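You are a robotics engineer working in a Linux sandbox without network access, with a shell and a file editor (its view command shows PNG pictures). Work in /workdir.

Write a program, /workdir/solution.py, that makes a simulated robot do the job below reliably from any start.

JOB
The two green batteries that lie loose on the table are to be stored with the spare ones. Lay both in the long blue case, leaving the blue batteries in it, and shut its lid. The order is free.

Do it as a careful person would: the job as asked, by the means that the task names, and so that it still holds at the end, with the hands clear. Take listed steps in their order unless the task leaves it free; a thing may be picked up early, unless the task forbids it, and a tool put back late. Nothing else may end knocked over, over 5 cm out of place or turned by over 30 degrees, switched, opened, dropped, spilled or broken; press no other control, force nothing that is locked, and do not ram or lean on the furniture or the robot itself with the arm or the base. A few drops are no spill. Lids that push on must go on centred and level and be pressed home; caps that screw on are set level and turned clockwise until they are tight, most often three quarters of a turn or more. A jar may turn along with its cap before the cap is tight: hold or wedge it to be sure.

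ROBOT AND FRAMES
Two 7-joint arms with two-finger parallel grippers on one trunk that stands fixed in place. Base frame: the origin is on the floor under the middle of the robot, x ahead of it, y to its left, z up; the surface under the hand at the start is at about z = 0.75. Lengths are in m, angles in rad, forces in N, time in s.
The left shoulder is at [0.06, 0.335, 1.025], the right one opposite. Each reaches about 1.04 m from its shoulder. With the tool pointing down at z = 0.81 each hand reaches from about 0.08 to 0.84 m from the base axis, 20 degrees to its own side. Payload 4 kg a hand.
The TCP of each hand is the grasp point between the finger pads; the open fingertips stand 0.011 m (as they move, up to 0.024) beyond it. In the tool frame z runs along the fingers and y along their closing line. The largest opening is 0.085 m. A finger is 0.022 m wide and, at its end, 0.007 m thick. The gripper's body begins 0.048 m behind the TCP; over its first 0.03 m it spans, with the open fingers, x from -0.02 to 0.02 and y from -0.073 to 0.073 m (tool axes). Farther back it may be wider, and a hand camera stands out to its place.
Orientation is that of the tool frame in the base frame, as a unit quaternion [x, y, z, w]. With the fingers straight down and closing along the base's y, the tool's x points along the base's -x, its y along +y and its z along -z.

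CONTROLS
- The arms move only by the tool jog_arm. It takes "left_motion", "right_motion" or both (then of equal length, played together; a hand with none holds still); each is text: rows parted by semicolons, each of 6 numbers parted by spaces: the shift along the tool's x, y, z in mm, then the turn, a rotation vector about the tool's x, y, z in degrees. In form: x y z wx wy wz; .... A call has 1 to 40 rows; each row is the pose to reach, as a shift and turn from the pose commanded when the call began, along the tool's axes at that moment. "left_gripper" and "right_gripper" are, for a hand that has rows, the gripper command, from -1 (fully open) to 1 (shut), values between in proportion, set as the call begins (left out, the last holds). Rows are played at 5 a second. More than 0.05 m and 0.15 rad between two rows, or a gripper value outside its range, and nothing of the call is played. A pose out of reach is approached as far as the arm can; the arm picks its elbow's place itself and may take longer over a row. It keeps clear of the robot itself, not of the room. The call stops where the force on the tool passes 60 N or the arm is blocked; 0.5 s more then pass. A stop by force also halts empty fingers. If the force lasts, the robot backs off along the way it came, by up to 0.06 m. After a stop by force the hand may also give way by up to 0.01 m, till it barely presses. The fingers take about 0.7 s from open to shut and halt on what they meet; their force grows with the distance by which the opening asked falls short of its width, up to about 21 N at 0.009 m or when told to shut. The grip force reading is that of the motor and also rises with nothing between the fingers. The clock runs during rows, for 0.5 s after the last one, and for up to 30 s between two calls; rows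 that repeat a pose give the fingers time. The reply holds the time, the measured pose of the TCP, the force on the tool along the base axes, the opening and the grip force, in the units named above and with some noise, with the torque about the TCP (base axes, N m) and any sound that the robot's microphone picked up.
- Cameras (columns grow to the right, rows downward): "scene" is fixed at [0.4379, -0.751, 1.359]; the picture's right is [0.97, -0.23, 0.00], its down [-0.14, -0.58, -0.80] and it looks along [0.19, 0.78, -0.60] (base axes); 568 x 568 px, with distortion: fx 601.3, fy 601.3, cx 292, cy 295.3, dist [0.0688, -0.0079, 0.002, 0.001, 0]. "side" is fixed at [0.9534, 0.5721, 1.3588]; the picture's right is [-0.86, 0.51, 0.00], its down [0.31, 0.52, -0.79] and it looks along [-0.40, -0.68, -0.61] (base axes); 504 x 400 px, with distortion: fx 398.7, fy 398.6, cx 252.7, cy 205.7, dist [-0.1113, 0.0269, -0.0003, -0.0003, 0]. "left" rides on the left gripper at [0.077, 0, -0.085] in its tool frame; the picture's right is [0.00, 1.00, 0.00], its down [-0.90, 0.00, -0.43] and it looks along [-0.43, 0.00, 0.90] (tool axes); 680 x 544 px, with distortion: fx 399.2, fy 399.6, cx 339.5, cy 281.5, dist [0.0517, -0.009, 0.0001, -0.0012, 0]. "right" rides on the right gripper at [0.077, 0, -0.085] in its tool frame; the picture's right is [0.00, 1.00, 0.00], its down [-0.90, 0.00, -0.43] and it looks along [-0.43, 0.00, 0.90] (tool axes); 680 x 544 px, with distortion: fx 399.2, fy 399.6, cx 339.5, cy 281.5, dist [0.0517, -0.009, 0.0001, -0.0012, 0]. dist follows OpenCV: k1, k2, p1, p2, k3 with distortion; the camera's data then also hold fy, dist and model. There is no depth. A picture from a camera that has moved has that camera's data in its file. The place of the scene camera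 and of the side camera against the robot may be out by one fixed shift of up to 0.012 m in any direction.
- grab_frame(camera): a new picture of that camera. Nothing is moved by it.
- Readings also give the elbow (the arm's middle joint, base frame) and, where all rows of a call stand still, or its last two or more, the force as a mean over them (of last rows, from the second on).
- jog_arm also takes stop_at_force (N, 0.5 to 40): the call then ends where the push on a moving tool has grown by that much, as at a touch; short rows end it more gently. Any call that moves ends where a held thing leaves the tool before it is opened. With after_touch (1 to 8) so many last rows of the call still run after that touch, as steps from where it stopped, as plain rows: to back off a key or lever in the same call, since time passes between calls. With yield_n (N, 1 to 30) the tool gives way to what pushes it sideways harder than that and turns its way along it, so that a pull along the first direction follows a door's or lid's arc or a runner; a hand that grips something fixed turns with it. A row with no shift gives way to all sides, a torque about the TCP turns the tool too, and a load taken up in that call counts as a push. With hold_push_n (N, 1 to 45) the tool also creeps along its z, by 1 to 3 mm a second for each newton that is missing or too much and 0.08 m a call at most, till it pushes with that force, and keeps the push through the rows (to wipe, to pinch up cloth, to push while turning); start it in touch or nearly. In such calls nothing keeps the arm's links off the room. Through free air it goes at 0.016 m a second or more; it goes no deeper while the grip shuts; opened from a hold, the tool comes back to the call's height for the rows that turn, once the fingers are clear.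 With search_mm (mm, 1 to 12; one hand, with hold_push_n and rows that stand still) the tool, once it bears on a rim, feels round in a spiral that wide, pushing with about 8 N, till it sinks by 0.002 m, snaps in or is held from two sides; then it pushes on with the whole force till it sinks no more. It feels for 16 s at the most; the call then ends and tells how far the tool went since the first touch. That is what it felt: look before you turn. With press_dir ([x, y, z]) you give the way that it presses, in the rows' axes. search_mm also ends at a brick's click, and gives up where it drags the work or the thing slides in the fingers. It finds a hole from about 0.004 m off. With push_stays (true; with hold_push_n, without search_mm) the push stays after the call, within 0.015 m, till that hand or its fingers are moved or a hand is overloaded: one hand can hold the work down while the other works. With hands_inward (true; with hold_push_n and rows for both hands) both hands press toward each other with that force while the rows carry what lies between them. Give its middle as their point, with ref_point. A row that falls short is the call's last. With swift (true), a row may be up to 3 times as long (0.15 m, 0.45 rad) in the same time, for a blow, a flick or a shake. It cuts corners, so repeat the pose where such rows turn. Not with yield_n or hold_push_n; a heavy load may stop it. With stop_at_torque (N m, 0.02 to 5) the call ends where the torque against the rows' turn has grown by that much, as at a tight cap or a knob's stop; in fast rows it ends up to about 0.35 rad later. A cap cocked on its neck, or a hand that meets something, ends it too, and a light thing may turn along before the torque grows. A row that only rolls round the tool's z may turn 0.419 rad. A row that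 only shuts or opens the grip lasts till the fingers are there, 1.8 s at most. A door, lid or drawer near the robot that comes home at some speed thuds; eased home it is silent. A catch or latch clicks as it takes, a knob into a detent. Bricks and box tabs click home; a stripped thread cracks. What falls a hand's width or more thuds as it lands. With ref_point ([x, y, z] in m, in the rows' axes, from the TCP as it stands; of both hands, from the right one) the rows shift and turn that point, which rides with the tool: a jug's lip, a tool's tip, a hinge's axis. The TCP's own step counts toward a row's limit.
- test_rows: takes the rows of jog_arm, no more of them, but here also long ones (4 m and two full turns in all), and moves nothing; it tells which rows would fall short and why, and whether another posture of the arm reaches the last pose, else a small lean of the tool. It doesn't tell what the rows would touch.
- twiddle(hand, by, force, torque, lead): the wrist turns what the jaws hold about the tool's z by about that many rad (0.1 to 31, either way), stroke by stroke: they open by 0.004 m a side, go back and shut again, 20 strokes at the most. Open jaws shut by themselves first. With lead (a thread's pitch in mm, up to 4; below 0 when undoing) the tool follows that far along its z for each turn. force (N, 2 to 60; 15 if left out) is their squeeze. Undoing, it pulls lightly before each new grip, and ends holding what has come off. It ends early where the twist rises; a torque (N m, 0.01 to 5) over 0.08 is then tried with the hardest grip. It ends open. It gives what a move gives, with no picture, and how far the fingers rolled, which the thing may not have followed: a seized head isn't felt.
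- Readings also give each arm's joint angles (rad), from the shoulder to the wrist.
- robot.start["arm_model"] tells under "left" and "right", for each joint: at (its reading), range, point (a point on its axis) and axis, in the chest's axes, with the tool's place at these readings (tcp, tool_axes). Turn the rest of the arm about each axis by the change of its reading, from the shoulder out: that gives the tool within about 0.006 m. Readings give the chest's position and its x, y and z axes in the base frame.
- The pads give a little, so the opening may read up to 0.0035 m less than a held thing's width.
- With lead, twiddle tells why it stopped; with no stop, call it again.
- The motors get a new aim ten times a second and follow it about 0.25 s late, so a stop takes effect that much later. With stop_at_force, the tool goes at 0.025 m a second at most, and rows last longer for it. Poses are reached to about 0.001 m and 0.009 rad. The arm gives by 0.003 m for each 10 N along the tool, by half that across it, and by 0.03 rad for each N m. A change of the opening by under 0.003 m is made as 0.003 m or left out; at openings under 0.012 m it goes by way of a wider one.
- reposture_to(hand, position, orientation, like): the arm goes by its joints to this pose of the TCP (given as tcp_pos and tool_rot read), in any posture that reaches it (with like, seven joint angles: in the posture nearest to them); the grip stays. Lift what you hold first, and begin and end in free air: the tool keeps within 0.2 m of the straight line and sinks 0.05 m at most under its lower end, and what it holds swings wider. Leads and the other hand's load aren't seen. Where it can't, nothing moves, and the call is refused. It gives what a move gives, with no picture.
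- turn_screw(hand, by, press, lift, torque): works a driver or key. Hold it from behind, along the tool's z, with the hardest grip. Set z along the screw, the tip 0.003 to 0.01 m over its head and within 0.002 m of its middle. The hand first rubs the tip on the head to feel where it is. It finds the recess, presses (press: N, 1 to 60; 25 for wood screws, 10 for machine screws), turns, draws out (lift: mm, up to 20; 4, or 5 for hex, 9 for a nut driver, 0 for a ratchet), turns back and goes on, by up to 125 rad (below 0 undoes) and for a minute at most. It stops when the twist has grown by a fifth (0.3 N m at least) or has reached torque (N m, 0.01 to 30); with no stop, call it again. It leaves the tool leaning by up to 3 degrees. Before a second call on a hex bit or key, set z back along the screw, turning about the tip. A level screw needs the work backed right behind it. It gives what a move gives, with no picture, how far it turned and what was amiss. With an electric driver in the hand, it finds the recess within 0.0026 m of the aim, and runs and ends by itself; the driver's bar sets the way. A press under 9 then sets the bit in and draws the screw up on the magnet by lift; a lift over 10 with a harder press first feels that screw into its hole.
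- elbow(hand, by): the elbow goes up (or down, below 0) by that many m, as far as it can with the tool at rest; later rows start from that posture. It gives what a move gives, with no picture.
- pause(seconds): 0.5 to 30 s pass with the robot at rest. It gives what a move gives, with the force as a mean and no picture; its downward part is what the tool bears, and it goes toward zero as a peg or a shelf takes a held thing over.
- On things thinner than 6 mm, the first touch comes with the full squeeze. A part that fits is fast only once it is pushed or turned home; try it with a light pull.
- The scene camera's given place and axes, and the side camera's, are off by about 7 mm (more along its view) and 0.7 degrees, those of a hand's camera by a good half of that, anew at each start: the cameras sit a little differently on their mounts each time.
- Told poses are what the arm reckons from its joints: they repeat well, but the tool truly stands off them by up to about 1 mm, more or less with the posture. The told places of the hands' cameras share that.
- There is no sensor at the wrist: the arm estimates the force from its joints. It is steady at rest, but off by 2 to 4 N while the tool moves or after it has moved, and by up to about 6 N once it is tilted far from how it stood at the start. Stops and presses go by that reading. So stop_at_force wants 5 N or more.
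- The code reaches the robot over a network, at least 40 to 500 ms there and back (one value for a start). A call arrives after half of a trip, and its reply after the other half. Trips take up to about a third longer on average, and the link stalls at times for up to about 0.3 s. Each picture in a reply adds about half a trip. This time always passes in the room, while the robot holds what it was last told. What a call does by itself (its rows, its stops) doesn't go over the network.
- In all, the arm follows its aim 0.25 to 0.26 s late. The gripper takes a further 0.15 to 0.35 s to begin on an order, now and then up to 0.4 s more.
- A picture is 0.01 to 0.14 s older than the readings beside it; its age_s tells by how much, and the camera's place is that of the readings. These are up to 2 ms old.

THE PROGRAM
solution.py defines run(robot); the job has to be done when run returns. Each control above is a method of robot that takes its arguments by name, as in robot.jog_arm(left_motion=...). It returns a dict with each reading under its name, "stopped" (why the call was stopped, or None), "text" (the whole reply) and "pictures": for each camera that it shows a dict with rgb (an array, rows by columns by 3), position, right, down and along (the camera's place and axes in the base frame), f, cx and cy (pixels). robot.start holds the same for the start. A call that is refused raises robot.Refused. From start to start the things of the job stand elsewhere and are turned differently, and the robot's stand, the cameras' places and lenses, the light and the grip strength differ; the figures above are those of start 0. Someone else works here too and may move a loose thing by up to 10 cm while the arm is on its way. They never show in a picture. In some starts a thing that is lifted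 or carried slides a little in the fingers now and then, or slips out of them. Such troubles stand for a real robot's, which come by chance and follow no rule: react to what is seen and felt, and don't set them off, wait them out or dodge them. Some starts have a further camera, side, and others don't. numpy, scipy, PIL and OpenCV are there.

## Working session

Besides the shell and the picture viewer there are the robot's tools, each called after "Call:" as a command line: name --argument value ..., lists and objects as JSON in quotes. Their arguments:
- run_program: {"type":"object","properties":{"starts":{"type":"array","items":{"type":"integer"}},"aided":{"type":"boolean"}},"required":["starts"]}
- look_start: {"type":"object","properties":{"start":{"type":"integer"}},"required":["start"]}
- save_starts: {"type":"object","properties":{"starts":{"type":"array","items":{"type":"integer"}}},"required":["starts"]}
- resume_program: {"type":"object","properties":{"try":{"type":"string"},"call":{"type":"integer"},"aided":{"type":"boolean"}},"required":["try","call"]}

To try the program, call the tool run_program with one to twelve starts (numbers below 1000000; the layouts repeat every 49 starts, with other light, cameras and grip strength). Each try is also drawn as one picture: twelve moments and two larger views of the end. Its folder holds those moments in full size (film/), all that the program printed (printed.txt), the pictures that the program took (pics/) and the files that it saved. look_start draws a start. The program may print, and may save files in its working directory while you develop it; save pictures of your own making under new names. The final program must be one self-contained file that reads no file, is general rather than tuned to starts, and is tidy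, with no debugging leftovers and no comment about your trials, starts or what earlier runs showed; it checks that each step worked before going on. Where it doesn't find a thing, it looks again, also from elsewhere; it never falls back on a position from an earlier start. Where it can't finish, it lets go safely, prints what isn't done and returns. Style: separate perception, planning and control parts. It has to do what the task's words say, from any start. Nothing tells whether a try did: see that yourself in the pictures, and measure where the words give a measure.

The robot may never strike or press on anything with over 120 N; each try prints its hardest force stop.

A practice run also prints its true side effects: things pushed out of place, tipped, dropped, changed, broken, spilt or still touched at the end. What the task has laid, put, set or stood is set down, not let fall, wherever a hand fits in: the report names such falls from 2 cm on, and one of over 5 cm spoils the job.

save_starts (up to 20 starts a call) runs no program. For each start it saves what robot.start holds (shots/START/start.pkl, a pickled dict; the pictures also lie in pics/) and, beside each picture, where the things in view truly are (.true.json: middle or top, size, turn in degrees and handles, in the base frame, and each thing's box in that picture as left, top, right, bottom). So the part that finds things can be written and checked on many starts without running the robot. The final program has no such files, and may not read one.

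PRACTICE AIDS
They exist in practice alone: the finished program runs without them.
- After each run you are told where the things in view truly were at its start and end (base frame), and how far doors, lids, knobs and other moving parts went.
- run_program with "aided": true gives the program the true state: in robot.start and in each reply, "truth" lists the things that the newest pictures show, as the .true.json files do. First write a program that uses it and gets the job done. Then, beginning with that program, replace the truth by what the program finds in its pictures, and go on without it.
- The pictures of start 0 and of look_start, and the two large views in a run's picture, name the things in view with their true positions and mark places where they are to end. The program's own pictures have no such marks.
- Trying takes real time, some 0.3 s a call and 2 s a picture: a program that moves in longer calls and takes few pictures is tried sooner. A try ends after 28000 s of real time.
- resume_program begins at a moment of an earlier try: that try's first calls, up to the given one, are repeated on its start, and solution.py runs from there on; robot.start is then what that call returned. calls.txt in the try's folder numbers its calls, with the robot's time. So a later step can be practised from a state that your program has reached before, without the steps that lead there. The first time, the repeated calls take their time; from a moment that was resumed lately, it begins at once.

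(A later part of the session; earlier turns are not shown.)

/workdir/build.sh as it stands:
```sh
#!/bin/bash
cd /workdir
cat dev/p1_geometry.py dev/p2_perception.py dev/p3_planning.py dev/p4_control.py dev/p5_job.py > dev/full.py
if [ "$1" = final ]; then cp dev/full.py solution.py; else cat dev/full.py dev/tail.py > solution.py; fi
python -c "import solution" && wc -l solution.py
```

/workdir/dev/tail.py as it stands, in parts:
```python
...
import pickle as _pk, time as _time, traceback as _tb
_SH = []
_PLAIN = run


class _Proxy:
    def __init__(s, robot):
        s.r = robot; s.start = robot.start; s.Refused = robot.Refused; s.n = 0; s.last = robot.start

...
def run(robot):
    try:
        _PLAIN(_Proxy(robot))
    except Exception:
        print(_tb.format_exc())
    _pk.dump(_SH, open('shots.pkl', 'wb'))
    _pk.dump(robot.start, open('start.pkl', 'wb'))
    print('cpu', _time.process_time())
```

Call:
run_program --starts '[0,1,3,4,5,6]' --aided true

```text
start 0: the program ran to its end; ended at 129 s after 81 calls; force stops 0; side effects: none; picture: runs/008_start0/film.png
truly, at the start (base frame, m): remote battery middle [0.774, -0.313, 0.757], turned 136.0 degrees; blue case top [0.58, -0.136, 0.754], turned 173.0 degrees; remote battery middle [0.765, 0.234, 0.757], turned 109.0 degrees; blue case lid middle [0.575, -0.172, 0.809], turned to 79.9 degrees (shut 0.0, open 95.0); blue case middle [0.58, -0.136, 0.76], turned 173.0 degrees; new battery middle [0.636, -0.156, 0.761], turned -3.0 degrees; new battery middle [0.644, -0.14, 0.761], turned 172.0 degrees; new battery middle [0.648, -0.124, 0.761], turned 175.0 degrees
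truly, at the end (base frame, m): remote battery middle [0.522, -0.132, 0.761], turned 83.0 degrees; blue case top [0.58, -0.136, 0.754], turned 173.0 degrees; remote battery middle [0.567, -0.137, 0.761], turned 98.0 degrees; blue case lid middle [0.58, -0.135, 0.775], turned to -0.0 degrees (shut 0.0, open 95.0)
truly, parts that move: blue case lid turns from 0 (shut) to 95 (open) degrees: 79.9 at the start, -0 to 79.9 on the way, -0 at the end; test button slides from 0 (shut) to 3 (open) mm: -0 at the start, -0 to -0 on the way, -0 at the end; pink case lid turns from 0 (shut) to 95 (open) degrees: -0 at the start, -0 to -0 on the way, -0 at the end; forward button slides from 0 (shut) to 2 (open) mm: -0 at the start, -0 to -0 on the way, -0 at the end
  #65 t102.7 repo r [0.5774, -0.1307, 0.9503] F[-1.8, 0.4, 0.4] w0.0851 q[0.2, 0.7, -0.1, 1.2, -0.1, 1.3, 1.8]  
  #66 t103.7 jog_ r [0.577, -0.1308, 0.9005] F[-1.9, 2.6, 1.4] w0.0851 q[0.2, 0.7, -0.1, 1.3, -0.1, 1.2, 1.8]  
  #67 shot 14 right remote[0.522, -0.132, 0.761]y83.0 remote[0.566, -0.137, 0.761]y98.0 blue c[0.575, -0.172, 0.809]y79.9 blue c[0.58, -0.136, 0.76]y173.0
 note_case 0.5798 -0.1357 y172.8 lid 79.1 m0.99
 find_batteries: ['[ 0.5222 -0.13    0.761 ] y83 m1.00', '[ 0.566  -0.1341  0.761 ] y98 m1.00'] (0.1s)
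STEP stored 2 loose [] inspected True carrier None
 plan_push: right cost 0.0 goal [ 0.5726 -0.193   0.8572] tilt 0 reach 0.549 (0.0s)
 home_in right cost 0.0 goal [ 0.5726 -0.193   0.8572] tilt 0 reach 0.549
  #68 t104.9 jog_ r [0.5766, -0.1304, 0.9508] F[-0.1, 0.0, -1.0] w0.0851 q[0.2, 0.7, -0.1, 1.2, -0.1, 1.3, 1.8]  
  #69 t107.7 repo r [0.5726, -0.1928, 0.9503] F[-0.5, 1.3, 0.3] w0.0851 q[0.2, 0.6, -0.0, 1.3, 0.0, 1.2, 1.2]  
  #70 t109.1 jog_ r [0.573, -0.1925, 0.9] F[0.3, 0.6, -0.5] w0.0 q[0.2, 0.7, -0.0, 1.4, 0.0, 1.1, 1.2]  
  #71 shot 15 right remote[0.522, -0.132, 0.761]y83.0 remote[0.566, -0.137, 0.761]y98.0 blue c[0.575, -0.172, 0.809]y79.9 blue c[0.58, -0.136, 0.76]y173.0
 note_case 0.5806 -0.1357 y172.7 lid 79.1 m0.98
  #72 t110.0 jog_ r [0.573, -0.1925, 0.9003] F[0.2, 0.8, -0.4] w0.0 q[0.2, 0.6, -0.0, 1.4, 0.0, 1.1, 1.2]  
  #73 t110.8 jog_ r [0.5733, -0.1937, 0.885] F[-0.7, 0.5, 0.2] w0.0 q[0.2, 0.7, -0.0, 1.4, 0.0, 1.0, 1.2]  
  #74 shot 16 right remote[0.522, -0.132, 0.761]y83.0 remote[0.566, -0.137, 0.761]y98.0 blue c[0.575, -0.172, 0.809]y79.9 blue c[0.58, -0.136, 0.76]y173.0
 note_case 0.5806 -0.1359 y172.7 lid 79.1 m0.98
  #75 t113.7 jog_ r [0.5734, -0.1935, 0.8576] F[-1.8, 1.5, -0.1] w0.0 q[0.2, 0.7, -0.0, 1.5, 0.0, 1.0, 1.2]  
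  #76 t120.0 jog_ r [0.5831, -0.1162, 0.8082] F[-1.4, 1.0, 0.8] w0.0 q[0.4, 0.8, -0.0, 1.4, 0.0, 0.9, 1.0]  
  #77 t122.2 jog_ r [0.5831, -0.1161, 0.8005] F[-1.8, -0.9, 7.0] w0.0 q[0.4, 0.8, -0.0, 1.4, 0.0, 0.9, 1.0]  {'heard': 'click'}
  #78 t123.5 jog_ r [0.583, -0.1159, 0.8997] F[-0.1, 1.0, -0.7] w0.0 q[0.4, 0.7, -0.0, 1.3, 0.0, 1.1, 1.0]  
  #79 t124.5 jog_ r [0.5828, -0.1154, 0.9511] F[-0.8, 0.1, 0.3] w0.0 q[0.4, 0.7, -0.1, 1.2, 0.0, 1.3, 1.0]  
  #80 t127.4 repo r [0.3198, -0.4595, 1.0545] F[0.2, 1.5, 0.2] w0.0 q[-0.4, -0.0, 0.1, 1.9, 0.0, 1.3, 0.5]  
  #81 t129.1 jog_ r [0.32, -0.4599, 1.0552] F[-0.5, 1.3, 0.0] w0.0851 q[-0.4, -0.0, 0.1, 1.9, 0.0, 1.3, 0.5]  
Done.
cpu 8.040544705

start 1: the program ran to its end; ended at 175 s after 81 calls; force stops 0; side effects: none; picture: runs/008_start1/film.png
truly, at the start (base frame, m): remote battery middle [0.667, -0.171, 0.757], turned -49.0 degrees; blue case top [0.54, -0.051, 0.754], turned 5.0 degrees; remote battery middle [0.798, 0.251, 0.757], turned 179.0 degrees; blue case lid middle [0.537, -0.015, 0.809], turned to 79.9 degrees (shut 0.0, open 95.0); new battery middle [0.476, -0.077, 0.761], turned 7.0 degrees; new battery middle [0.477, -0.061, 0.761], turned 4.0 degrees; new battery middle [0.481, -0.043, 0.761], turned -171.0 degrees; blue case middle [0.54, -0.051, 0.76], turned 5.0 degrees
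truly, at the end (base frame, m): remote battery middle [0.6, -0.043, 0.761], turned -85.0 degrees; blue case top [0.54, -0.051, 0.754], turned 5.0 degrees; remote battery middle [0.547, -0.047, 0.761], turned -85.0 degrees; blue case lid middle [0.54, -0.052, 0.775], turned to -0.0 degrees (shut 0.0, open 95.0)
truly, parts that move: blue case lid turns from 0 (shut) to 95 (open) degrees: 79.9 at the start, -0 to 79.9 on the way, -0 at the end; pink case lid turns from 0 (shut) to 95 (open) degrees: -0 at the start, -0 to -0 on the way, -0 at the end; reverse button slides from 0 (shut) to 2 (open) mm: -0 at the start, -0 to -0 on the way, -0 at the end; forward button slides from 0 (shut) to 2 (open) mm: -0 at the start, -0 to -0 on the way, -0 at the end; clear case lid turns from 0 (shut) to 95 (open) degrees: -0 at the start, -0 to -0 on the way, -0 at the end
, 0.0, 1.4, -2.7]  
  #65 shot 13 right remote[0.6, -0.043, 0.761]y-85.0 remote[0.547, -0.047, 0.761]y-85.0 blue c[0.537, -0.015, 0.809]y79.9 blue c[0.54, -0.051, 0.76]y5.0
 note_case 0.5396 -0.0518 y365.1 lid 79.4 m0.99
 find_batteries: ['[ 0.5991 -0.0453  0.761 ] y-83 m1.00', '[ 0.546  -0.0498  0.761 ] y-84 m0.99'] (0.1s)
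STEP stored 2 loose [] inspected True carrier None
 plan_push: left cost 0.0 goal [0.5345 0.0061 0.8571] tilt 0 reach 0.592 (0.0s)
 home_in left cost 0.0 goal [0.5345 0.0061 0.8571] tilt 0 reach 0.592
  #66 t138.3 jog_ r [0.5346, -0.0572, 0.95] F[-0.4, -0.1, -1.8] w0.0851 q[0.6, 0.8, 0.1, 1.1, 0.0, 1.5, -2.7]  
  #67 t148.1 repo r [0.3206, -0.4602, 1.055] F[0.5, -0.4, 0.0] w0.0851 q[-0.4, -0.0, 0.1, 1.9, 0.0, 1.3, 0.5]  
  #68 t148.9 jog_ r [0.3207, -0.4601, 1.0549] F[0.5, -0.3, 0.1] w0.0851 q[-0.4, -0.0, 0.1, 1.9, 0.0, 1.3, 0.5]  
  #69 t152.3 repo l [0.5347, 0.0055, 0.9501] F[-0.4, 2.4, 0.7] w0.0851 q[0.6, 0.7, -0.0, 1.1, 0.0, 1.3, 0.9]  
  #70 t153.8 jog_ l [0.5346, 0.0057, 0.9005] F[-1.1, 1.0, 0.2] w0.0 q[0.6, 0.7, -0.0, 1.2, 0.0, 1.2, 0.9]  
  #71 shot 14 left remote[0.6, -0.043, 0.761]y-85.0 remote[0.547, -0.047, 0.761]y-85.0 blue c[0.537, -0.015, 0.809]y79.9 blue c[0.54, -0.051, 0.76]y5.0
 note_case 0.5391 -0.0515 y365.1 lid 79.4 m0.99
  #72 t154.8 jog_ l [0.5342, 0.0065, 0.9004] F[-0.6, 0.9, -0.1] w0.0 q[0.6, 0.7, -0.0, 1.2, 0.0, 1.2, 0.9]  
  #73 t155.6 jog_ l [0.5343, 0.0066, 0.8845] F[-0.9, 0.7, 1.3] w0.0 q[0.6, 0.8, -0.0, 1.3, 0.0, 1.1, 0.9]  
  #74 shot 15 left remote[0.6, -0.043, 0.761]y-85.0 remote[0.547, -0.047, 0.761]y-85.0 blue c[0.537, -0.015, 0.809]y79.9 blue c[0.54, -0.051, 0.76]y5.0
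 note_case 0.5391 -0.0515 y365.1 lid 79.4 m0.99
  #75 t158.5 jog_ l [0.534, 0.0062, 0.8569] F[0.5, 1.2, 2.1] w0.0 q[0.6, 0.8, -0.0, 1.3, 0.0, 1.1, 0.9]  
  #76 t164.9 jog_ l [0.5402, -0.0706, 0.8075] F[0.4, 0.6, 1.5] w0.0 q[0.7, 1.0, 0.0, 1.1, 0.0, 1.1, 0.8]  
  #77 t167.1 jog_ l [0.5406, -0.0718, 0.8003] F[-1.5, 1.9, 7.0] w0.0 q[0.7, 1.0, -0.0, 1.1, 0.0, 1.1, 0.8]  {'heard': 'click'}
  #78 t168.5 jog_ l [0.5407, -0.0716, 0.9003] F[-1.5, 2.5, 0.8] w0.0 q[0.7, 0.9, -0.0, 1.0, 0.0, 1.3, 0.8]  
  #79 t169.5 jog_ l [0.5406, -0.0723, 0.9494] F[-0.9, 0.6, 0.2] w0.0 q[0.7, 0.8, -0.0, 0.9, 0.0, 1.4, 0.8]  
  #80 t173.2 repo l [0.32, 0.4606, 1.0553] F[-0.9, 0.8, 1.8] w0.0 q[-0.4, -0.0, 0.1, 1.9, -0.0, 1.3, 0.5]  
  #81 t174.9 jog_ l [0.3201, 0.4604, 1.0548] F[-1.2, 1.0, 1.9] w0.0851 q[-0.4, -0.0, 0.1, 1.9, 0.0, 1.3, 0.5]  
Done.
cpu 7.189798029

start 3: the program ran to its end; ended at 198 s after 105 calls; force stops 0; side effects: none; picture: runs/008_start3/film.png
truly, at the start (base frame, m): remote battery middle [0.93, 0.025, 0.757], turned 74.0 degrees; blue case top [0.627, -0.094, 0.754], turned 88.0 degrees; remote battery middle [0.617, 0.083, 0.757], turned -6.0 degrees; blue case lid middle [0.591, -0.093, 0.809], turned to 79.9 degrees (shut 0.0, open 95.0); new battery middle [0.612, -0.152, 0.761], turned -88.0 degrees; new battery middle [0.629, -0.158, 0.761], turned 87.0 degrees; new battery middle [0.645, -0.161, 0.761], turned 90.0 degrees; blue case middle [0.627, -0.094, 0.76], turned 88.0 degrees
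truly, at the end (base frame, m): remote battery middle [0.625, -0.076, 0.761], turned -2.0 degrees; blue case top [0.627, -0.094, 0.754], turned 88.0 degrees; remote battery middle [0.626, -0.039, 0.761], turned 178.0 degrees; blue case lid middle [0.628, -0.094, 0.775], turned to -0.0 degrees (shut 0.0, open 95.0)
truly, parts that move: blue case lid turns from 0 (shut) to 95 (open) degrees: 79.9 at the start, -0 to 79.9 on the way, -0 at the end; pink case lid turns from 0 (shut) to 95 (open) degrees: -0 at the start, -0 to -0 on the way, -0 at the end
9 repo r [0.6337, -0.0985, 0.9499] F[-0.2, -0.4, 1.6] w0.0219 q[0.5, 0.7, 0.1, 1.1, 0.1, 1.2, -1.0]  
  #90 t171.9 jog_ r [0.633, -0.098, 0.8991] F[0.3, 1.1, 1.7] w0.0853 q[0.5, 0.8, 0.1, 1.2, 0.1, 1.1, -1.0]  
  #91 shot 18 right remote[0.624, -0.076, 0.761]y-2.0 remote[0.626, -0.039, 0.761]y178.0 blue c[0.591, -0.093, 0.809]y79.9 blue c[0.627, -0.094, 0.76]y88.0
 note_case 0.6281 -0.0953 y87.8 lid 79.4 m0.99
 find_batteries: ['[ 0.628  -0.0398  0.761 ] y179 m1.00', '[ 0.6272 -0.0769  0.761 ] y-1 m0.93'] (0.1s)
STEP stored 2 loose [] inspected True carrier None
 plan_push: right cost 0.0 goal [ 0.57   -0.0931  0.8571] tilt 0 reach 0.580 (0.0s)
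 home_in right cost 0.0 goal [ 0.57   -0.0931  0.8571] tilt 0 reach 0.580
  #92 t173.2 jog_ r [0.6331, -0.0991, 0.9505] F[0.1, 0.6, 1.0] w0.0853 q[0.5, 0.7, 0.1, 1.1, 0.1, 1.2, -1.0]  
  #93 t175.5 repo r [0.5701, -0.0927, 0.95] F[0.5, -0.1, 1.4] w0.0853 q[0.4, 0.7, -0.0, 1.2, 0.0, 1.3, -0.5]  
  #94 t177.0 jog_ r [0.57, -0.0933, 0.9002] F[-1.3, 0.0, 0.6] w0.0 q[0.4, 0.7, -0.0, 1.3, 0.0, 1.1, -0.5]  
  #95 shot 19 right remote[0.624, -0.076, 0.761]y-2.0 remote[0.626, -0.039, 0.761]y178.0 blue c[0.591, -0.093, 0.809]y79.9 blue c[0.627, -0.094, 0.76]y88.0
 note_case 0.6279 -0.0943 y87.8 lid 79.4 m0.98
  #96 t178.0 jog_ r [0.5693, -0.0922, 0.9] F[-0.7, 0.6, 1.2] w0.0 q[0.4, 0.7, -0.0, 1.3, 0.0, 1.1, -0.5]  
  #97 t178.8 jog_ r [0.5696, -0.0922, 0.8849] F[-0.6, -1.1, 1.4] w0.0 q[0.4, 0.7, -0.0, 1.3, 0.0, 1.1, -0.5]  
  #98 shot 20 right remote[0.624, -0.076, 0.761]y-2.0 remote[0.626, -0.039, 0.761]y178.0 blue c[0.591, -0.093, 0.809]y79.9 blue c[0.627, -0.094, 0.76]y88.0
 note_case 0.6274 -0.0946 y87.8 lid 79.4 m0.98
  #99 t181.9 jog_ r [0.5695, -0.0927, 0.8568] F[0.4, 1.3, 1.1] w0.0 q[0.4, 0.8, -0.0, 1.3, 0.0, 1.0, -0.5]  
  #100 t188.3 jog_ r [0.647, -0.0951, 0.8082] F[-0.7, 0.8, 1.1] w0.0 q[0.4, 1.0, -0.0, 1.0, 0.0, 1.1, -0.4]  
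  #101 t190.5 jog_ r [0.6475, -0.0949, 0.8008] F[-3.4, 0.4, 6.9] w0.0 q[0.4, 1.0, -0.0, 1.0, 0.0, 1.1, -0.4]  {'heard': 'click'}
  #102 t191.9 jog_ r [0.6477, -0.0954, 0.8995] F[-0.1, -1.0, 0.5] w0.0 q[0.4, 0.9, -0.0, 0.9, 0.0, 1.3, -0.4]  
  #103 t192.9 jog_ r [0.6475, -0.0949, 0.9497] F[-0.2, 0.1, 0.9] w0.0 q[0.4, 0.9, -0.0, 0.8, 0.0, 1.5, -0.4]  
  #104 t196.3 repo r [0.3201, -0.4601, 1.0549] F[0.1, -1.1, 2.2] w0.0 q[-0.3, -0.0, 0.1, 1.9, 0.0, 1.3, 0.5]  
  #105 t197.9 jog_ r [0.3198, -0.4602, 1.0547] F[0.1, -1.1, 2.2] w0.0853 q[-0.3, -0.0, 0.1, 1.9, 0.0, 1.3, 0.5]  
Done.
cpu 14.317948952

start 4: the program ran to its end; ended at 298 s after 135 calls; force stops 0; side effects: none; picture: runs/008_start4/film.png
truly, at the start (base frame, m): remote battery middle [0.729, -0.176, 0.757], turned -114.0 degrees; blue case top [0.927, 0.004, 0.754], turned 109.0 degrees; remote battery middle [0.758, 0.188, 0.757], turned 49.0 degrees; blue case lid middle [0.893, -0.008, 0.809], turned to 79.9 degrees (shut 0.0, open 95.0)
truly, at the end (base frame, m): remote battery middle [0.92, 0.016, 0.761], turned -160.0 degrees; blue case top [0.928, 0.004, 0.754], turned 109.0 degrees; remote battery middle [0.911, 0.054, 0.761], turned 21.0 degrees; blue case lid middle [0.929, 0.004, 0.775], turned to -0.0 degrees (shut 0.0, open 95.0)
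truly, parts that move: blue case lid turns from 0 (shut) to 95 (open) degrees: 79.9 at the start, -0 to 88.7 on the way, -0 at the end; pink case lid turns from 0 (shut) to 95 (open) degrees: -0 at the start, -0 to -0 on the way, -0 at the end; reverse button slides from 0 (shut) to 2 (open) mm: -0 at the start, -0 to -0 on the way, -0 at the end; forward button slides from 0 (shut) to 2 (open) mm: -0 at the start, -0 to -0 on the way, -0 at the end
w0.0219 q[0.1, 1.1, 0.0, 0.5, -0.6, 1.0, 0.5]  
  #119 t265.5 jog_ l [0.8862, 0.0819, 0.8996] F[0.2, -0.7, 0.5] w0.0849 q[0.1, 1.2, -0.0, 0.6, -0.6, 0.9, 0.6]  
  #120 shot 24 left remote[0.919, 0.016, 0.761]y-160.0 remote[0.909, 0.054, 0.761]y21.0 blue c[0.887, -0.01, 0.808]y88.7 blue c[0.927, 0.004, 0.76]y109.0
 note_case 0.9280 0.0043 y109.6 lid 89.3 m0.99
 find_batteries: ['[0.9187 0.0167 0.761 ] y-160 m1.00', '[0.9108 0.0545 0.761 ] y21 m1.00'] (0.1s)
STEP stored 2 loose [] inspected True carrier None
 plan_push: left cost 1.3 goal [0.8389 0.004  0.8433] tilt 52 reach 0.608 (0.0s)
 home_in left cost 1.3 goal [0.8389 0.004  0.8433] tilt 52 reach 0.608
  #121 t267.4 jog_ l [0.886, 0.0826, 0.9501] F[1.5, -0.5, -1.3] w0.0852 q[0.1, 1.1, -0.0, 0.5, -0.6, 1.0, 0.5]  
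  #122 reposture_to REFUSED it found no way there; nothing moved
  #123 t271.9 jog_ l [0.817, 0.0082, 0.9494] F[1.8, -0.2, 0.6] w0.0852 q[0.7, 0.9, 0.5, 1.3, -0.2, 0.2, -0.2]  
  #124 t273.6 jog_ l [0.8169, 0.0076, 0.8996] F[0.0, 0.0, 0.1] w0.0 q[0.7, 0.9, 0.4, 1.3, -0.2, 0.1, -0.2]  
  #125 shot 25 left remote[0.919, 0.016, 0.761]y-160.0 remote[0.909, 0.054, 0.761]y21.0 blue c[0.887, -0.01, 0.808]y88.7 blue c[0.927, 0.004, 0.76]y109.0
 note_case 0.9277 0.0043 y109.3 lid 89.3 m0.99
  #126 t275.1 jog_ l [0.8168, 0.0088, 0.8994] F[0.7, 0.1, 0.1] w0.0 q[0.7, 0.9, 0.4, 1.3, -0.2, 0.1, -0.2]  
  #127 t276.3 jog_ l [0.8387, 0.0043, 0.8711] F[0.4, 1.1, -0.2] w0.0 q[0.7, 1.0, 0.4, 1.2, -0.2, 0.1, -0.2]  
  #128 shot 26 left remote[0.919, 0.016, 0.761]y-160.0 remote[0.909, 0.054, 0.761]y21.0 blue c[0.887, -0.01, 0.808]y88.7 blue c[0.927, 0.004, 0.76]y109.0
 note_case 0.9272 0.0043 y109.6 lid 89.3 m0.99
  #129 t279.8 jog_ l [0.8383, 0.0038, 0.8429] F[0.3, -0.1, 2.0] w0.0 q[0.7, 1.1, 0.4, 1.2, -0.2, 0.0, -0.2]  
  #130 t287.6 jog_ l [0.919, 0.0324, 0.8063] F[-1.5, -0.3, 0.2] w0.0 q[0.5, 1.3, 0.3, 0.9, -0.2, 0.2, -0.2]  
  #131 t289.8 jog_ l [0.9214, 0.0326, 0.8003] F[-1.3, 1.6, 3.7] w0.0 q[0.5, 1.3, 0.3, 0.9, -0.2, 0.2, -0.2]  {'heard': 'click'}
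  #132 t291.4 jog_ l [0.9207, 0.0341, 0.9005] F[1.0, -0.4, -2.6] w0.0 q[0.5, 1.1, 0.3, 0.8, -0.2, 0.3, -0.2]  
  #133 t292.6 jog_ l [0.9212, 0.0339, 0.9505] F[-0.7, -1.6, -1.5] w0.0 q[0.5, 1.1, 0.3, 0.8, -0.2, 0.4, -0.2]  
  #134 t296.4 repo l [0.3197, 0.4597, 1.0557] F[1.4, -0.6, -0.3] w0.0 q[-0.4, -0.0, 0.1, 1.9, 0.0, 1.3, 0.5]  
  #135 t298.4 jog_ l [0.32, 0.4596, 1.0553] F[1.1, -0.5, -0.3] w0.0852 q[-0.4, -0.0, 0.1, 1.9, 0.0, 1.3, 0.5]  
Done.
cpu 35.70266815

start 5: the program ran to its end; ended at 157 s after 79 calls; force stops 0; side effects: none; picture: runs/008_start5/film.png
truly, at the start (base frame, m): remote battery middle [0.692, -0.19, 0.757], turned 68.0 degrees; blue case top [0.698, 0.029, 0.754], turned -119.0 degrees; remote battery middle [0.799, 0.409, 0.757], turned 7.0 degrees; blue case lid middle [0.73, 0.011, 0.809], turned to 79.9 degrees (shut 0.0, open 95.0); new battery middle [0.712, 0.096, 0.761], turned -117.0 degrees; new battery middle [0.725, 0.087, 0.761], turned -120.0 degrees; new battery middle [0.737, 0.073, 0.761], turned 65.0 degrees; blue case middle [0.698, 0.029, 0.76], turned -119.0 degrees
truly, at the end (base frame, m): remote battery middle [0.671, -0.024, 0.761], turned -29.0 degrees; blue case top [0.698, 0.029, 0.754], turned -119.0 degrees; remote battery middle [0.689, 0.014, 0.761], turned -29.0 degrees; blue case lid middle [0.697, 0.029, 0.775], turned to -0.0 degrees (shut 0.0, open 95.0)
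truly, parts that move: blue case lid turns from 0 (shut) to 95 (open) degrees: 79.9 at the start, -0 to 79.9 on the way, -0 at the end; pink case lid turns from 0 (shut) to 95 (open) degrees: -0 at the start, -0 to -0 on the way, -0 at the end
#63 shot 12 left remote[0.671, -0.024, 0.761]y-29.0 remote[0.689, 0.014, 0.761]y-29.0 blue c[0.73, 0.011, 0.809]y79.9 blue c[0.698, 0.029, 0.76]y-119.0
 note_case 0.6983 0.0287 y241.4 lid 79.4 m1.00
 find_batteries: ['[ 0.6711 -0.0237  0.761 ] y-29 m1.00', '[0.6887 0.0143 0.761 ] y-29 m1.00'] (0.1s)
STEP stored 2 loose [] inspected True carrier None
 plan_push: right cost 0.4 goal [ 0.7472 -0.0092  0.8556] tilt 24 reach 0.671 (0.0s)
 home_in right cost 0.4 goal [ 0.7472 -0.0092  0.8556] tilt 24 reach 0.671
  #64 t125.8 jog_ l [0.6353, 0.066, 0.9502] F[-0.4, -0.8, -1.0] w0.0848 q[0.7, 0.5, 0.4, 1.8, -1.1, 0.3, 1.1]  
  #65 t129.9 repo l [0.32, 0.4603, 1.0548] F[-0.6, 0.4, -1.4] w0.0848 q[-0.3, -0.0, 0.2, 1.9, 0.0, 1.3, 0.5]  
  #66 t130.7 jog_ l [0.3201, 0.46, 1.0547] F[-0.4, 0.3, -1.2] w0.0848 q[-0.3, -0.0, 0.2, 1.9, 0.0, 1.3, 0.5]  
  #67 t134.7 repo r [0.7442, -0.0147, 0.9503] F[0.0, 0.9, 0.0] w0.0848 q[0.3, 1.0, -0.1, 0.7, -0.2, 1.2, 0.8]  
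  #68 t135.7 jog_ r [0.7444, -0.0147, 0.9005] F[-0.4, 1.0, -0.5] w0.0151 q[0.3, 1.0, -0.1, 0.8, -0.2, 1.0, 0.8]  
  #69 shot 13 right remote[0.671, -0.024, 0.761]y-29.0 remote[0.689, 0.014, 0.761]y-29.0 blue c[0.73, 0.011, 0.809]y79.9 blue c[0.698, 0.029, 0.76]y-119.0
 note_case 0.6973 0.0292 y241.0 lid 79.4 m0.99
  #70 t136.8 jog_ r [0.7431, -0.0145, 0.9] F[0.3, 1.3, 0.5] w0.0 q[0.3, 1.0, -0.1, 0.8, -0.2, 1.0, 0.8]  
  #71 t137.8 jog_ r [0.7459, -0.0086, 0.8839] F[0.2, 1.8, 0.5] w0.0 q[0.3, 1.0, -0.1, 0.8, -0.2, 1.0, 0.8]  
  #72 shot 14 right remote[0.671, -0.024, 0.761]y-29.0 remote[0.689, 0.014, 0.761]y-29.0 blue c[0.73, 0.011, 0.809]y79.9 blue c[0.698, 0.029, 0.76]y-119.0
 note_case 0.6963 0.0290 y240.5 lid 79.4 m0.99
  #73 t140.9 jog_ r [0.7447, -0.0098, 0.8554] F[-0.4, 1.8, 0.4] w0.0 q[0.3, 1.0, -0.1, 0.9, -0.2, 0.9, 0.8]  
  #74 t147.4 jog_ r [0.6747, 0.0299, 0.8094] F[-0.5, 2.0, 0.5] w0.0 q[0.4, 1.0, -0.1, 1.2, -0.2, 0.7, 0.8]  
  #75 t149.7 jog_ r [0.6741, 0.0301, 0.8032] F[-2.0, 0.7, 5.1] w0.0 q[0.4, 1.0, -0.1, 1.2, -0.2, 0.6, 0.8]  {'heard': 'click'}
  #76 t151.1 jog_ r [0.6737, 0.0308, 0.8999] F[-0.8, 0.2, -0.9] w0.0 q[0.4, 0.9, -0.1, 1.1, -0.2, 0.8, 0.7]  
  #77 t152.2 jog_ r [0.6735, 0.0301, 0.9501] F[-1.0, 0.5, 0.2] w0.0 q[0.4, 0.8, -0.1, 1.0, -0.2, 1.0, 0.7]  
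  #78 t155.3 repo r [0.3201, -0.4603, 1.0547] F[0.7, 1.1, 0.0] w0.0 q[-0.4, -0.0, 0.1, 1.9, 0.0, 1.3, 0.5]  
  #79 t157.1 jog_ r [0.3198, -0.4604, 1.0545] F[0.6, 1.0, -0.1] w0.0848 q[-0.4, -0.0, 0.1, 1.9, 0.0, 1.3, 0.5]  
Done.
cpu 5.601116178

start 6: the program ran to its end; ended at 144 s after 74 calls; force stops 0; side effects: none; picture: runs/008_start6/film.png
truly, at the start (base frame, m): remote battery middle [0.834, -0.149, 0.757], turned -27.0 degrees; blue case top [0.685, 0.009, 0.754], turned 164.0 degrees; remote battery middle [0.768, 0.254, 0.757], turned -65.0 degrees; blue case lid middle [0.675, -0.026, 0.809], turned to 79.9 degrees (shut 0.0, open 95.0); blue case middle [0.685, 0.009, 0.76], turned 164.0 degrees; new battery middle [0.754, 0.009, 0.761], turned 166.0 degrees; new battery middle [0.748, -0.005, 0.761], turned 163.0 degrees
truly, at the end (base frame, m): remote battery middle [0.685, 0.008, 0.761], turned -77.0 degrees; blue case top [0.685, 0.009, 0.754], turned 164.0 degrees; remote battery middle [0.628, 0.024, 0.761], turned -106.0 degrees; blue case lid middle [0.685, 0.01, 0.775], turned to -0.0 degrees (shut 0.0, open 95.0)
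truly, parts that move: blue case lid turns from 0 (shut) to 95 (open) degrees: 79.9 at the start, -0 to 79.9 on the way, -0 at the end; pink case lid turns from 0 (shut) to 95 (open) degrees: -0 at the start, -0 to -0 on the way, -0 at the end; tester cradle spring slides from 0 (shut) to 6 (open) mm: -0 at the start, -0 to -0 on the way, -0 at the end; reverse button slides from 0 (shut) to 2 (open) mm: -0 at the start, -0 to -0 on the way, -0 at the end; forward button slides from 0 (shut) to 2 (open) mm: -0 at the start, -0 to -0 on the way, -0 at the end
ot 12 left remote[0.685, 0.008, 0.761]y-77.0 remote[0.627, 0.024, 0.761]y-106.0 blue c[0.675, -0.026, 0.809]y79.9 blue c[0.685, 0.009, 0.76]y164.0
 note_case 0.6851 0.0075 y163.4 lid 78.9 m0.99
 find_batteries: ['[0.6852 0.0081 0.761 ] y-77 m1.00', '[0.6272 0.0241 0.761 ] y-107 m1.00'] (0.1s)
STEP stored 2 loose [] inspected True carrier None
 plan_push: right cost 0.1 goal [ 0.6645 -0.0528  0.8571] tilt 12 reach 0.619 (0.0s)
 home_in right cost 0.1 goal [ 0.6645 -0.0528  0.8571] tilt 12 reach 0.619
  #59 t109.7 jog_ l [0.6327, 0.0344, 0.95] F[1.6, -1.0, -0.8] w0.0853 q[0.6, 0.6, -0.0, 1.5, 0.5, 0.6, -1.5]  
  #60 t116.2 repo l [0.3201, 0.4599, 1.0548] F[-0.3, -1.7, -1.1] w0.0853 q[-0.3, -0.0, 0.1, 1.9, 0.0, 1.3, 0.5]  
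  #61 t117.0 jog_ l [0.3202, 0.4598, 1.0548] F[-0.3, -1.7, -1.2] w0.0853 q[-0.3, -0.0, 0.1, 1.9, 0.0, 1.3, 0.5]  
  #62 t120.6 repo r [0.6623, -0.0549, 0.9501] F[0.2, 1.0, 0.7] w0.0853 q[0.4, 0.8, -0.1, 1.0, -0.0, 1.1, 0.4]  
  #63 t122.1 jog_ r [0.6624, -0.0546, 0.9005] F[-0.5, 2.0, 1.0] w0.0 q[0.4, 0.8, -0.1, 1.1, -0.0, 1.0, 0.4]  
  #64 shot 13 right remote[0.685, 0.008, 0.761]y-77.0 remote[0.627, 0.024, 0.761]y-106.0 blue c[0.675, -0.026, 0.809]y79.9 blue c[0.685, 0.009, 0.76]y164.0
 note_case 0.6851 0.0085 y163.4 lid 78.9 m0.98
  #65 t123.2 jog_ r [0.6624, -0.0537, 0.9005] F[-0.7, 1.7, 0.0] w0.0 q[0.4, 0.8, -0.1, 1.1, -0.0, 1.0, 0.4]  
  #66 t124.1 jog_ r [0.6641, -0.052, 0.8855] F[-1.7, 0.6, 1.5] w0.0 q[0.4, 0.8, -0.1, 1.1, -0.0, 1.0, 0.4]  
  #67 shot 14 right remote[0.685, 0.008, 0.761]y-77.0 remote[0.627, 0.024, 0.761]y-106.0 blue c[0.675, -0.026, 0.809]y79.9 blue c[0.685, 0.009, 0.76]y164.0
 note_case 0.6856 0.0085 y163.4 lid 78.9 m0.98
  #68 t127.2 jog_ r [0.6648, -0.0522, 0.857] F[0.0, -0.2, 1.4] w0.0 q[0.4, 0.9, -0.1, 1.1, -0.0, 0.9, 0.4]  
  #69 t133.6 jog_ r [0.6878, 0.0233, 0.8076] F[-0.3, 0.3, 1.5] w0.0 q[0.5, 1.1, -0.1, 0.9, -0.0, 1.0, 0.3]  
  #70 t135.7 jog_ r [0.6881, 0.0245, 0.8025] F[-0.3, 0.0, 6.8] w0.0 q[0.5, 1.1, -0.0, 0.9, -0.0, 1.0, 0.3]  {'heard': 'click'}
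  #71 t137.1 jog_ r [0.6875, 0.0252, 0.8998] F[-0.5, -0.6, 0.4] w0.0 q[0.5, 1.0, -0.1, 0.8, -0.0, 1.2, 0.3]  
  #72 t138.1 jog_ r [0.6872, 0.0245, 0.9502] F[0.2, 1.3, -0.8] w0.0 q[0.5, 1.0, -0.1, 0.7, -0.0, 1.3, 0.3]  
  #73 t142.0 repo r [0.3199, -0.4603, 1.0545] F[1.7, 1.0, -0.6] w0.0 q[-0.4, -0.0, 0.1, 1.9, 0.0, 1.3, 0.5]  
  #74 t143.8 jog_ r [0.3202, -0.4602, 1.0545] F[1.6, 0.9, -0.6] w0.0848 q[-0.4, -0.0, 0.1, 1.9, 0.0, 1.3, 0.5]  
Done.
cpu 5.976654942
```

```bash
cd /workdir && grep -h -E "Trying|REFUSED|stopped|thud" runs/008_*/printed.txt | cut -c1-200; python - <<'EOF'
p='/workdir/dev/tail.py'; s=open(p).read()
s=s.replace("_SH = []\n","""_SH = []
_LOG = []
_print = print
def print(*a):
    t = ' '.join(map(str, a)); _LOG.append(t)
    if not t.startswith((' ', 'STEP')): _print(t)
""")
s=s.replace("    print('cpu', _time.process_time())","    print(' cpu', _time.process_time())\n    open('log.txt', 'w').write('\\n'.join(_LOG) + '\\n')")
open(p,'w').write(s)
EOF
./build.sh
```

```text
  #19 reposture_to REFUSED it found no way there; nothing moved
  #77 reposture_to REFUSED it found no way there; nothing moved
  #122 reposture_to REFUSED it found no way there; nothing moved
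  #19 reposture_to REFUSED it found no way there; nothing moved
1433 solution.py
```

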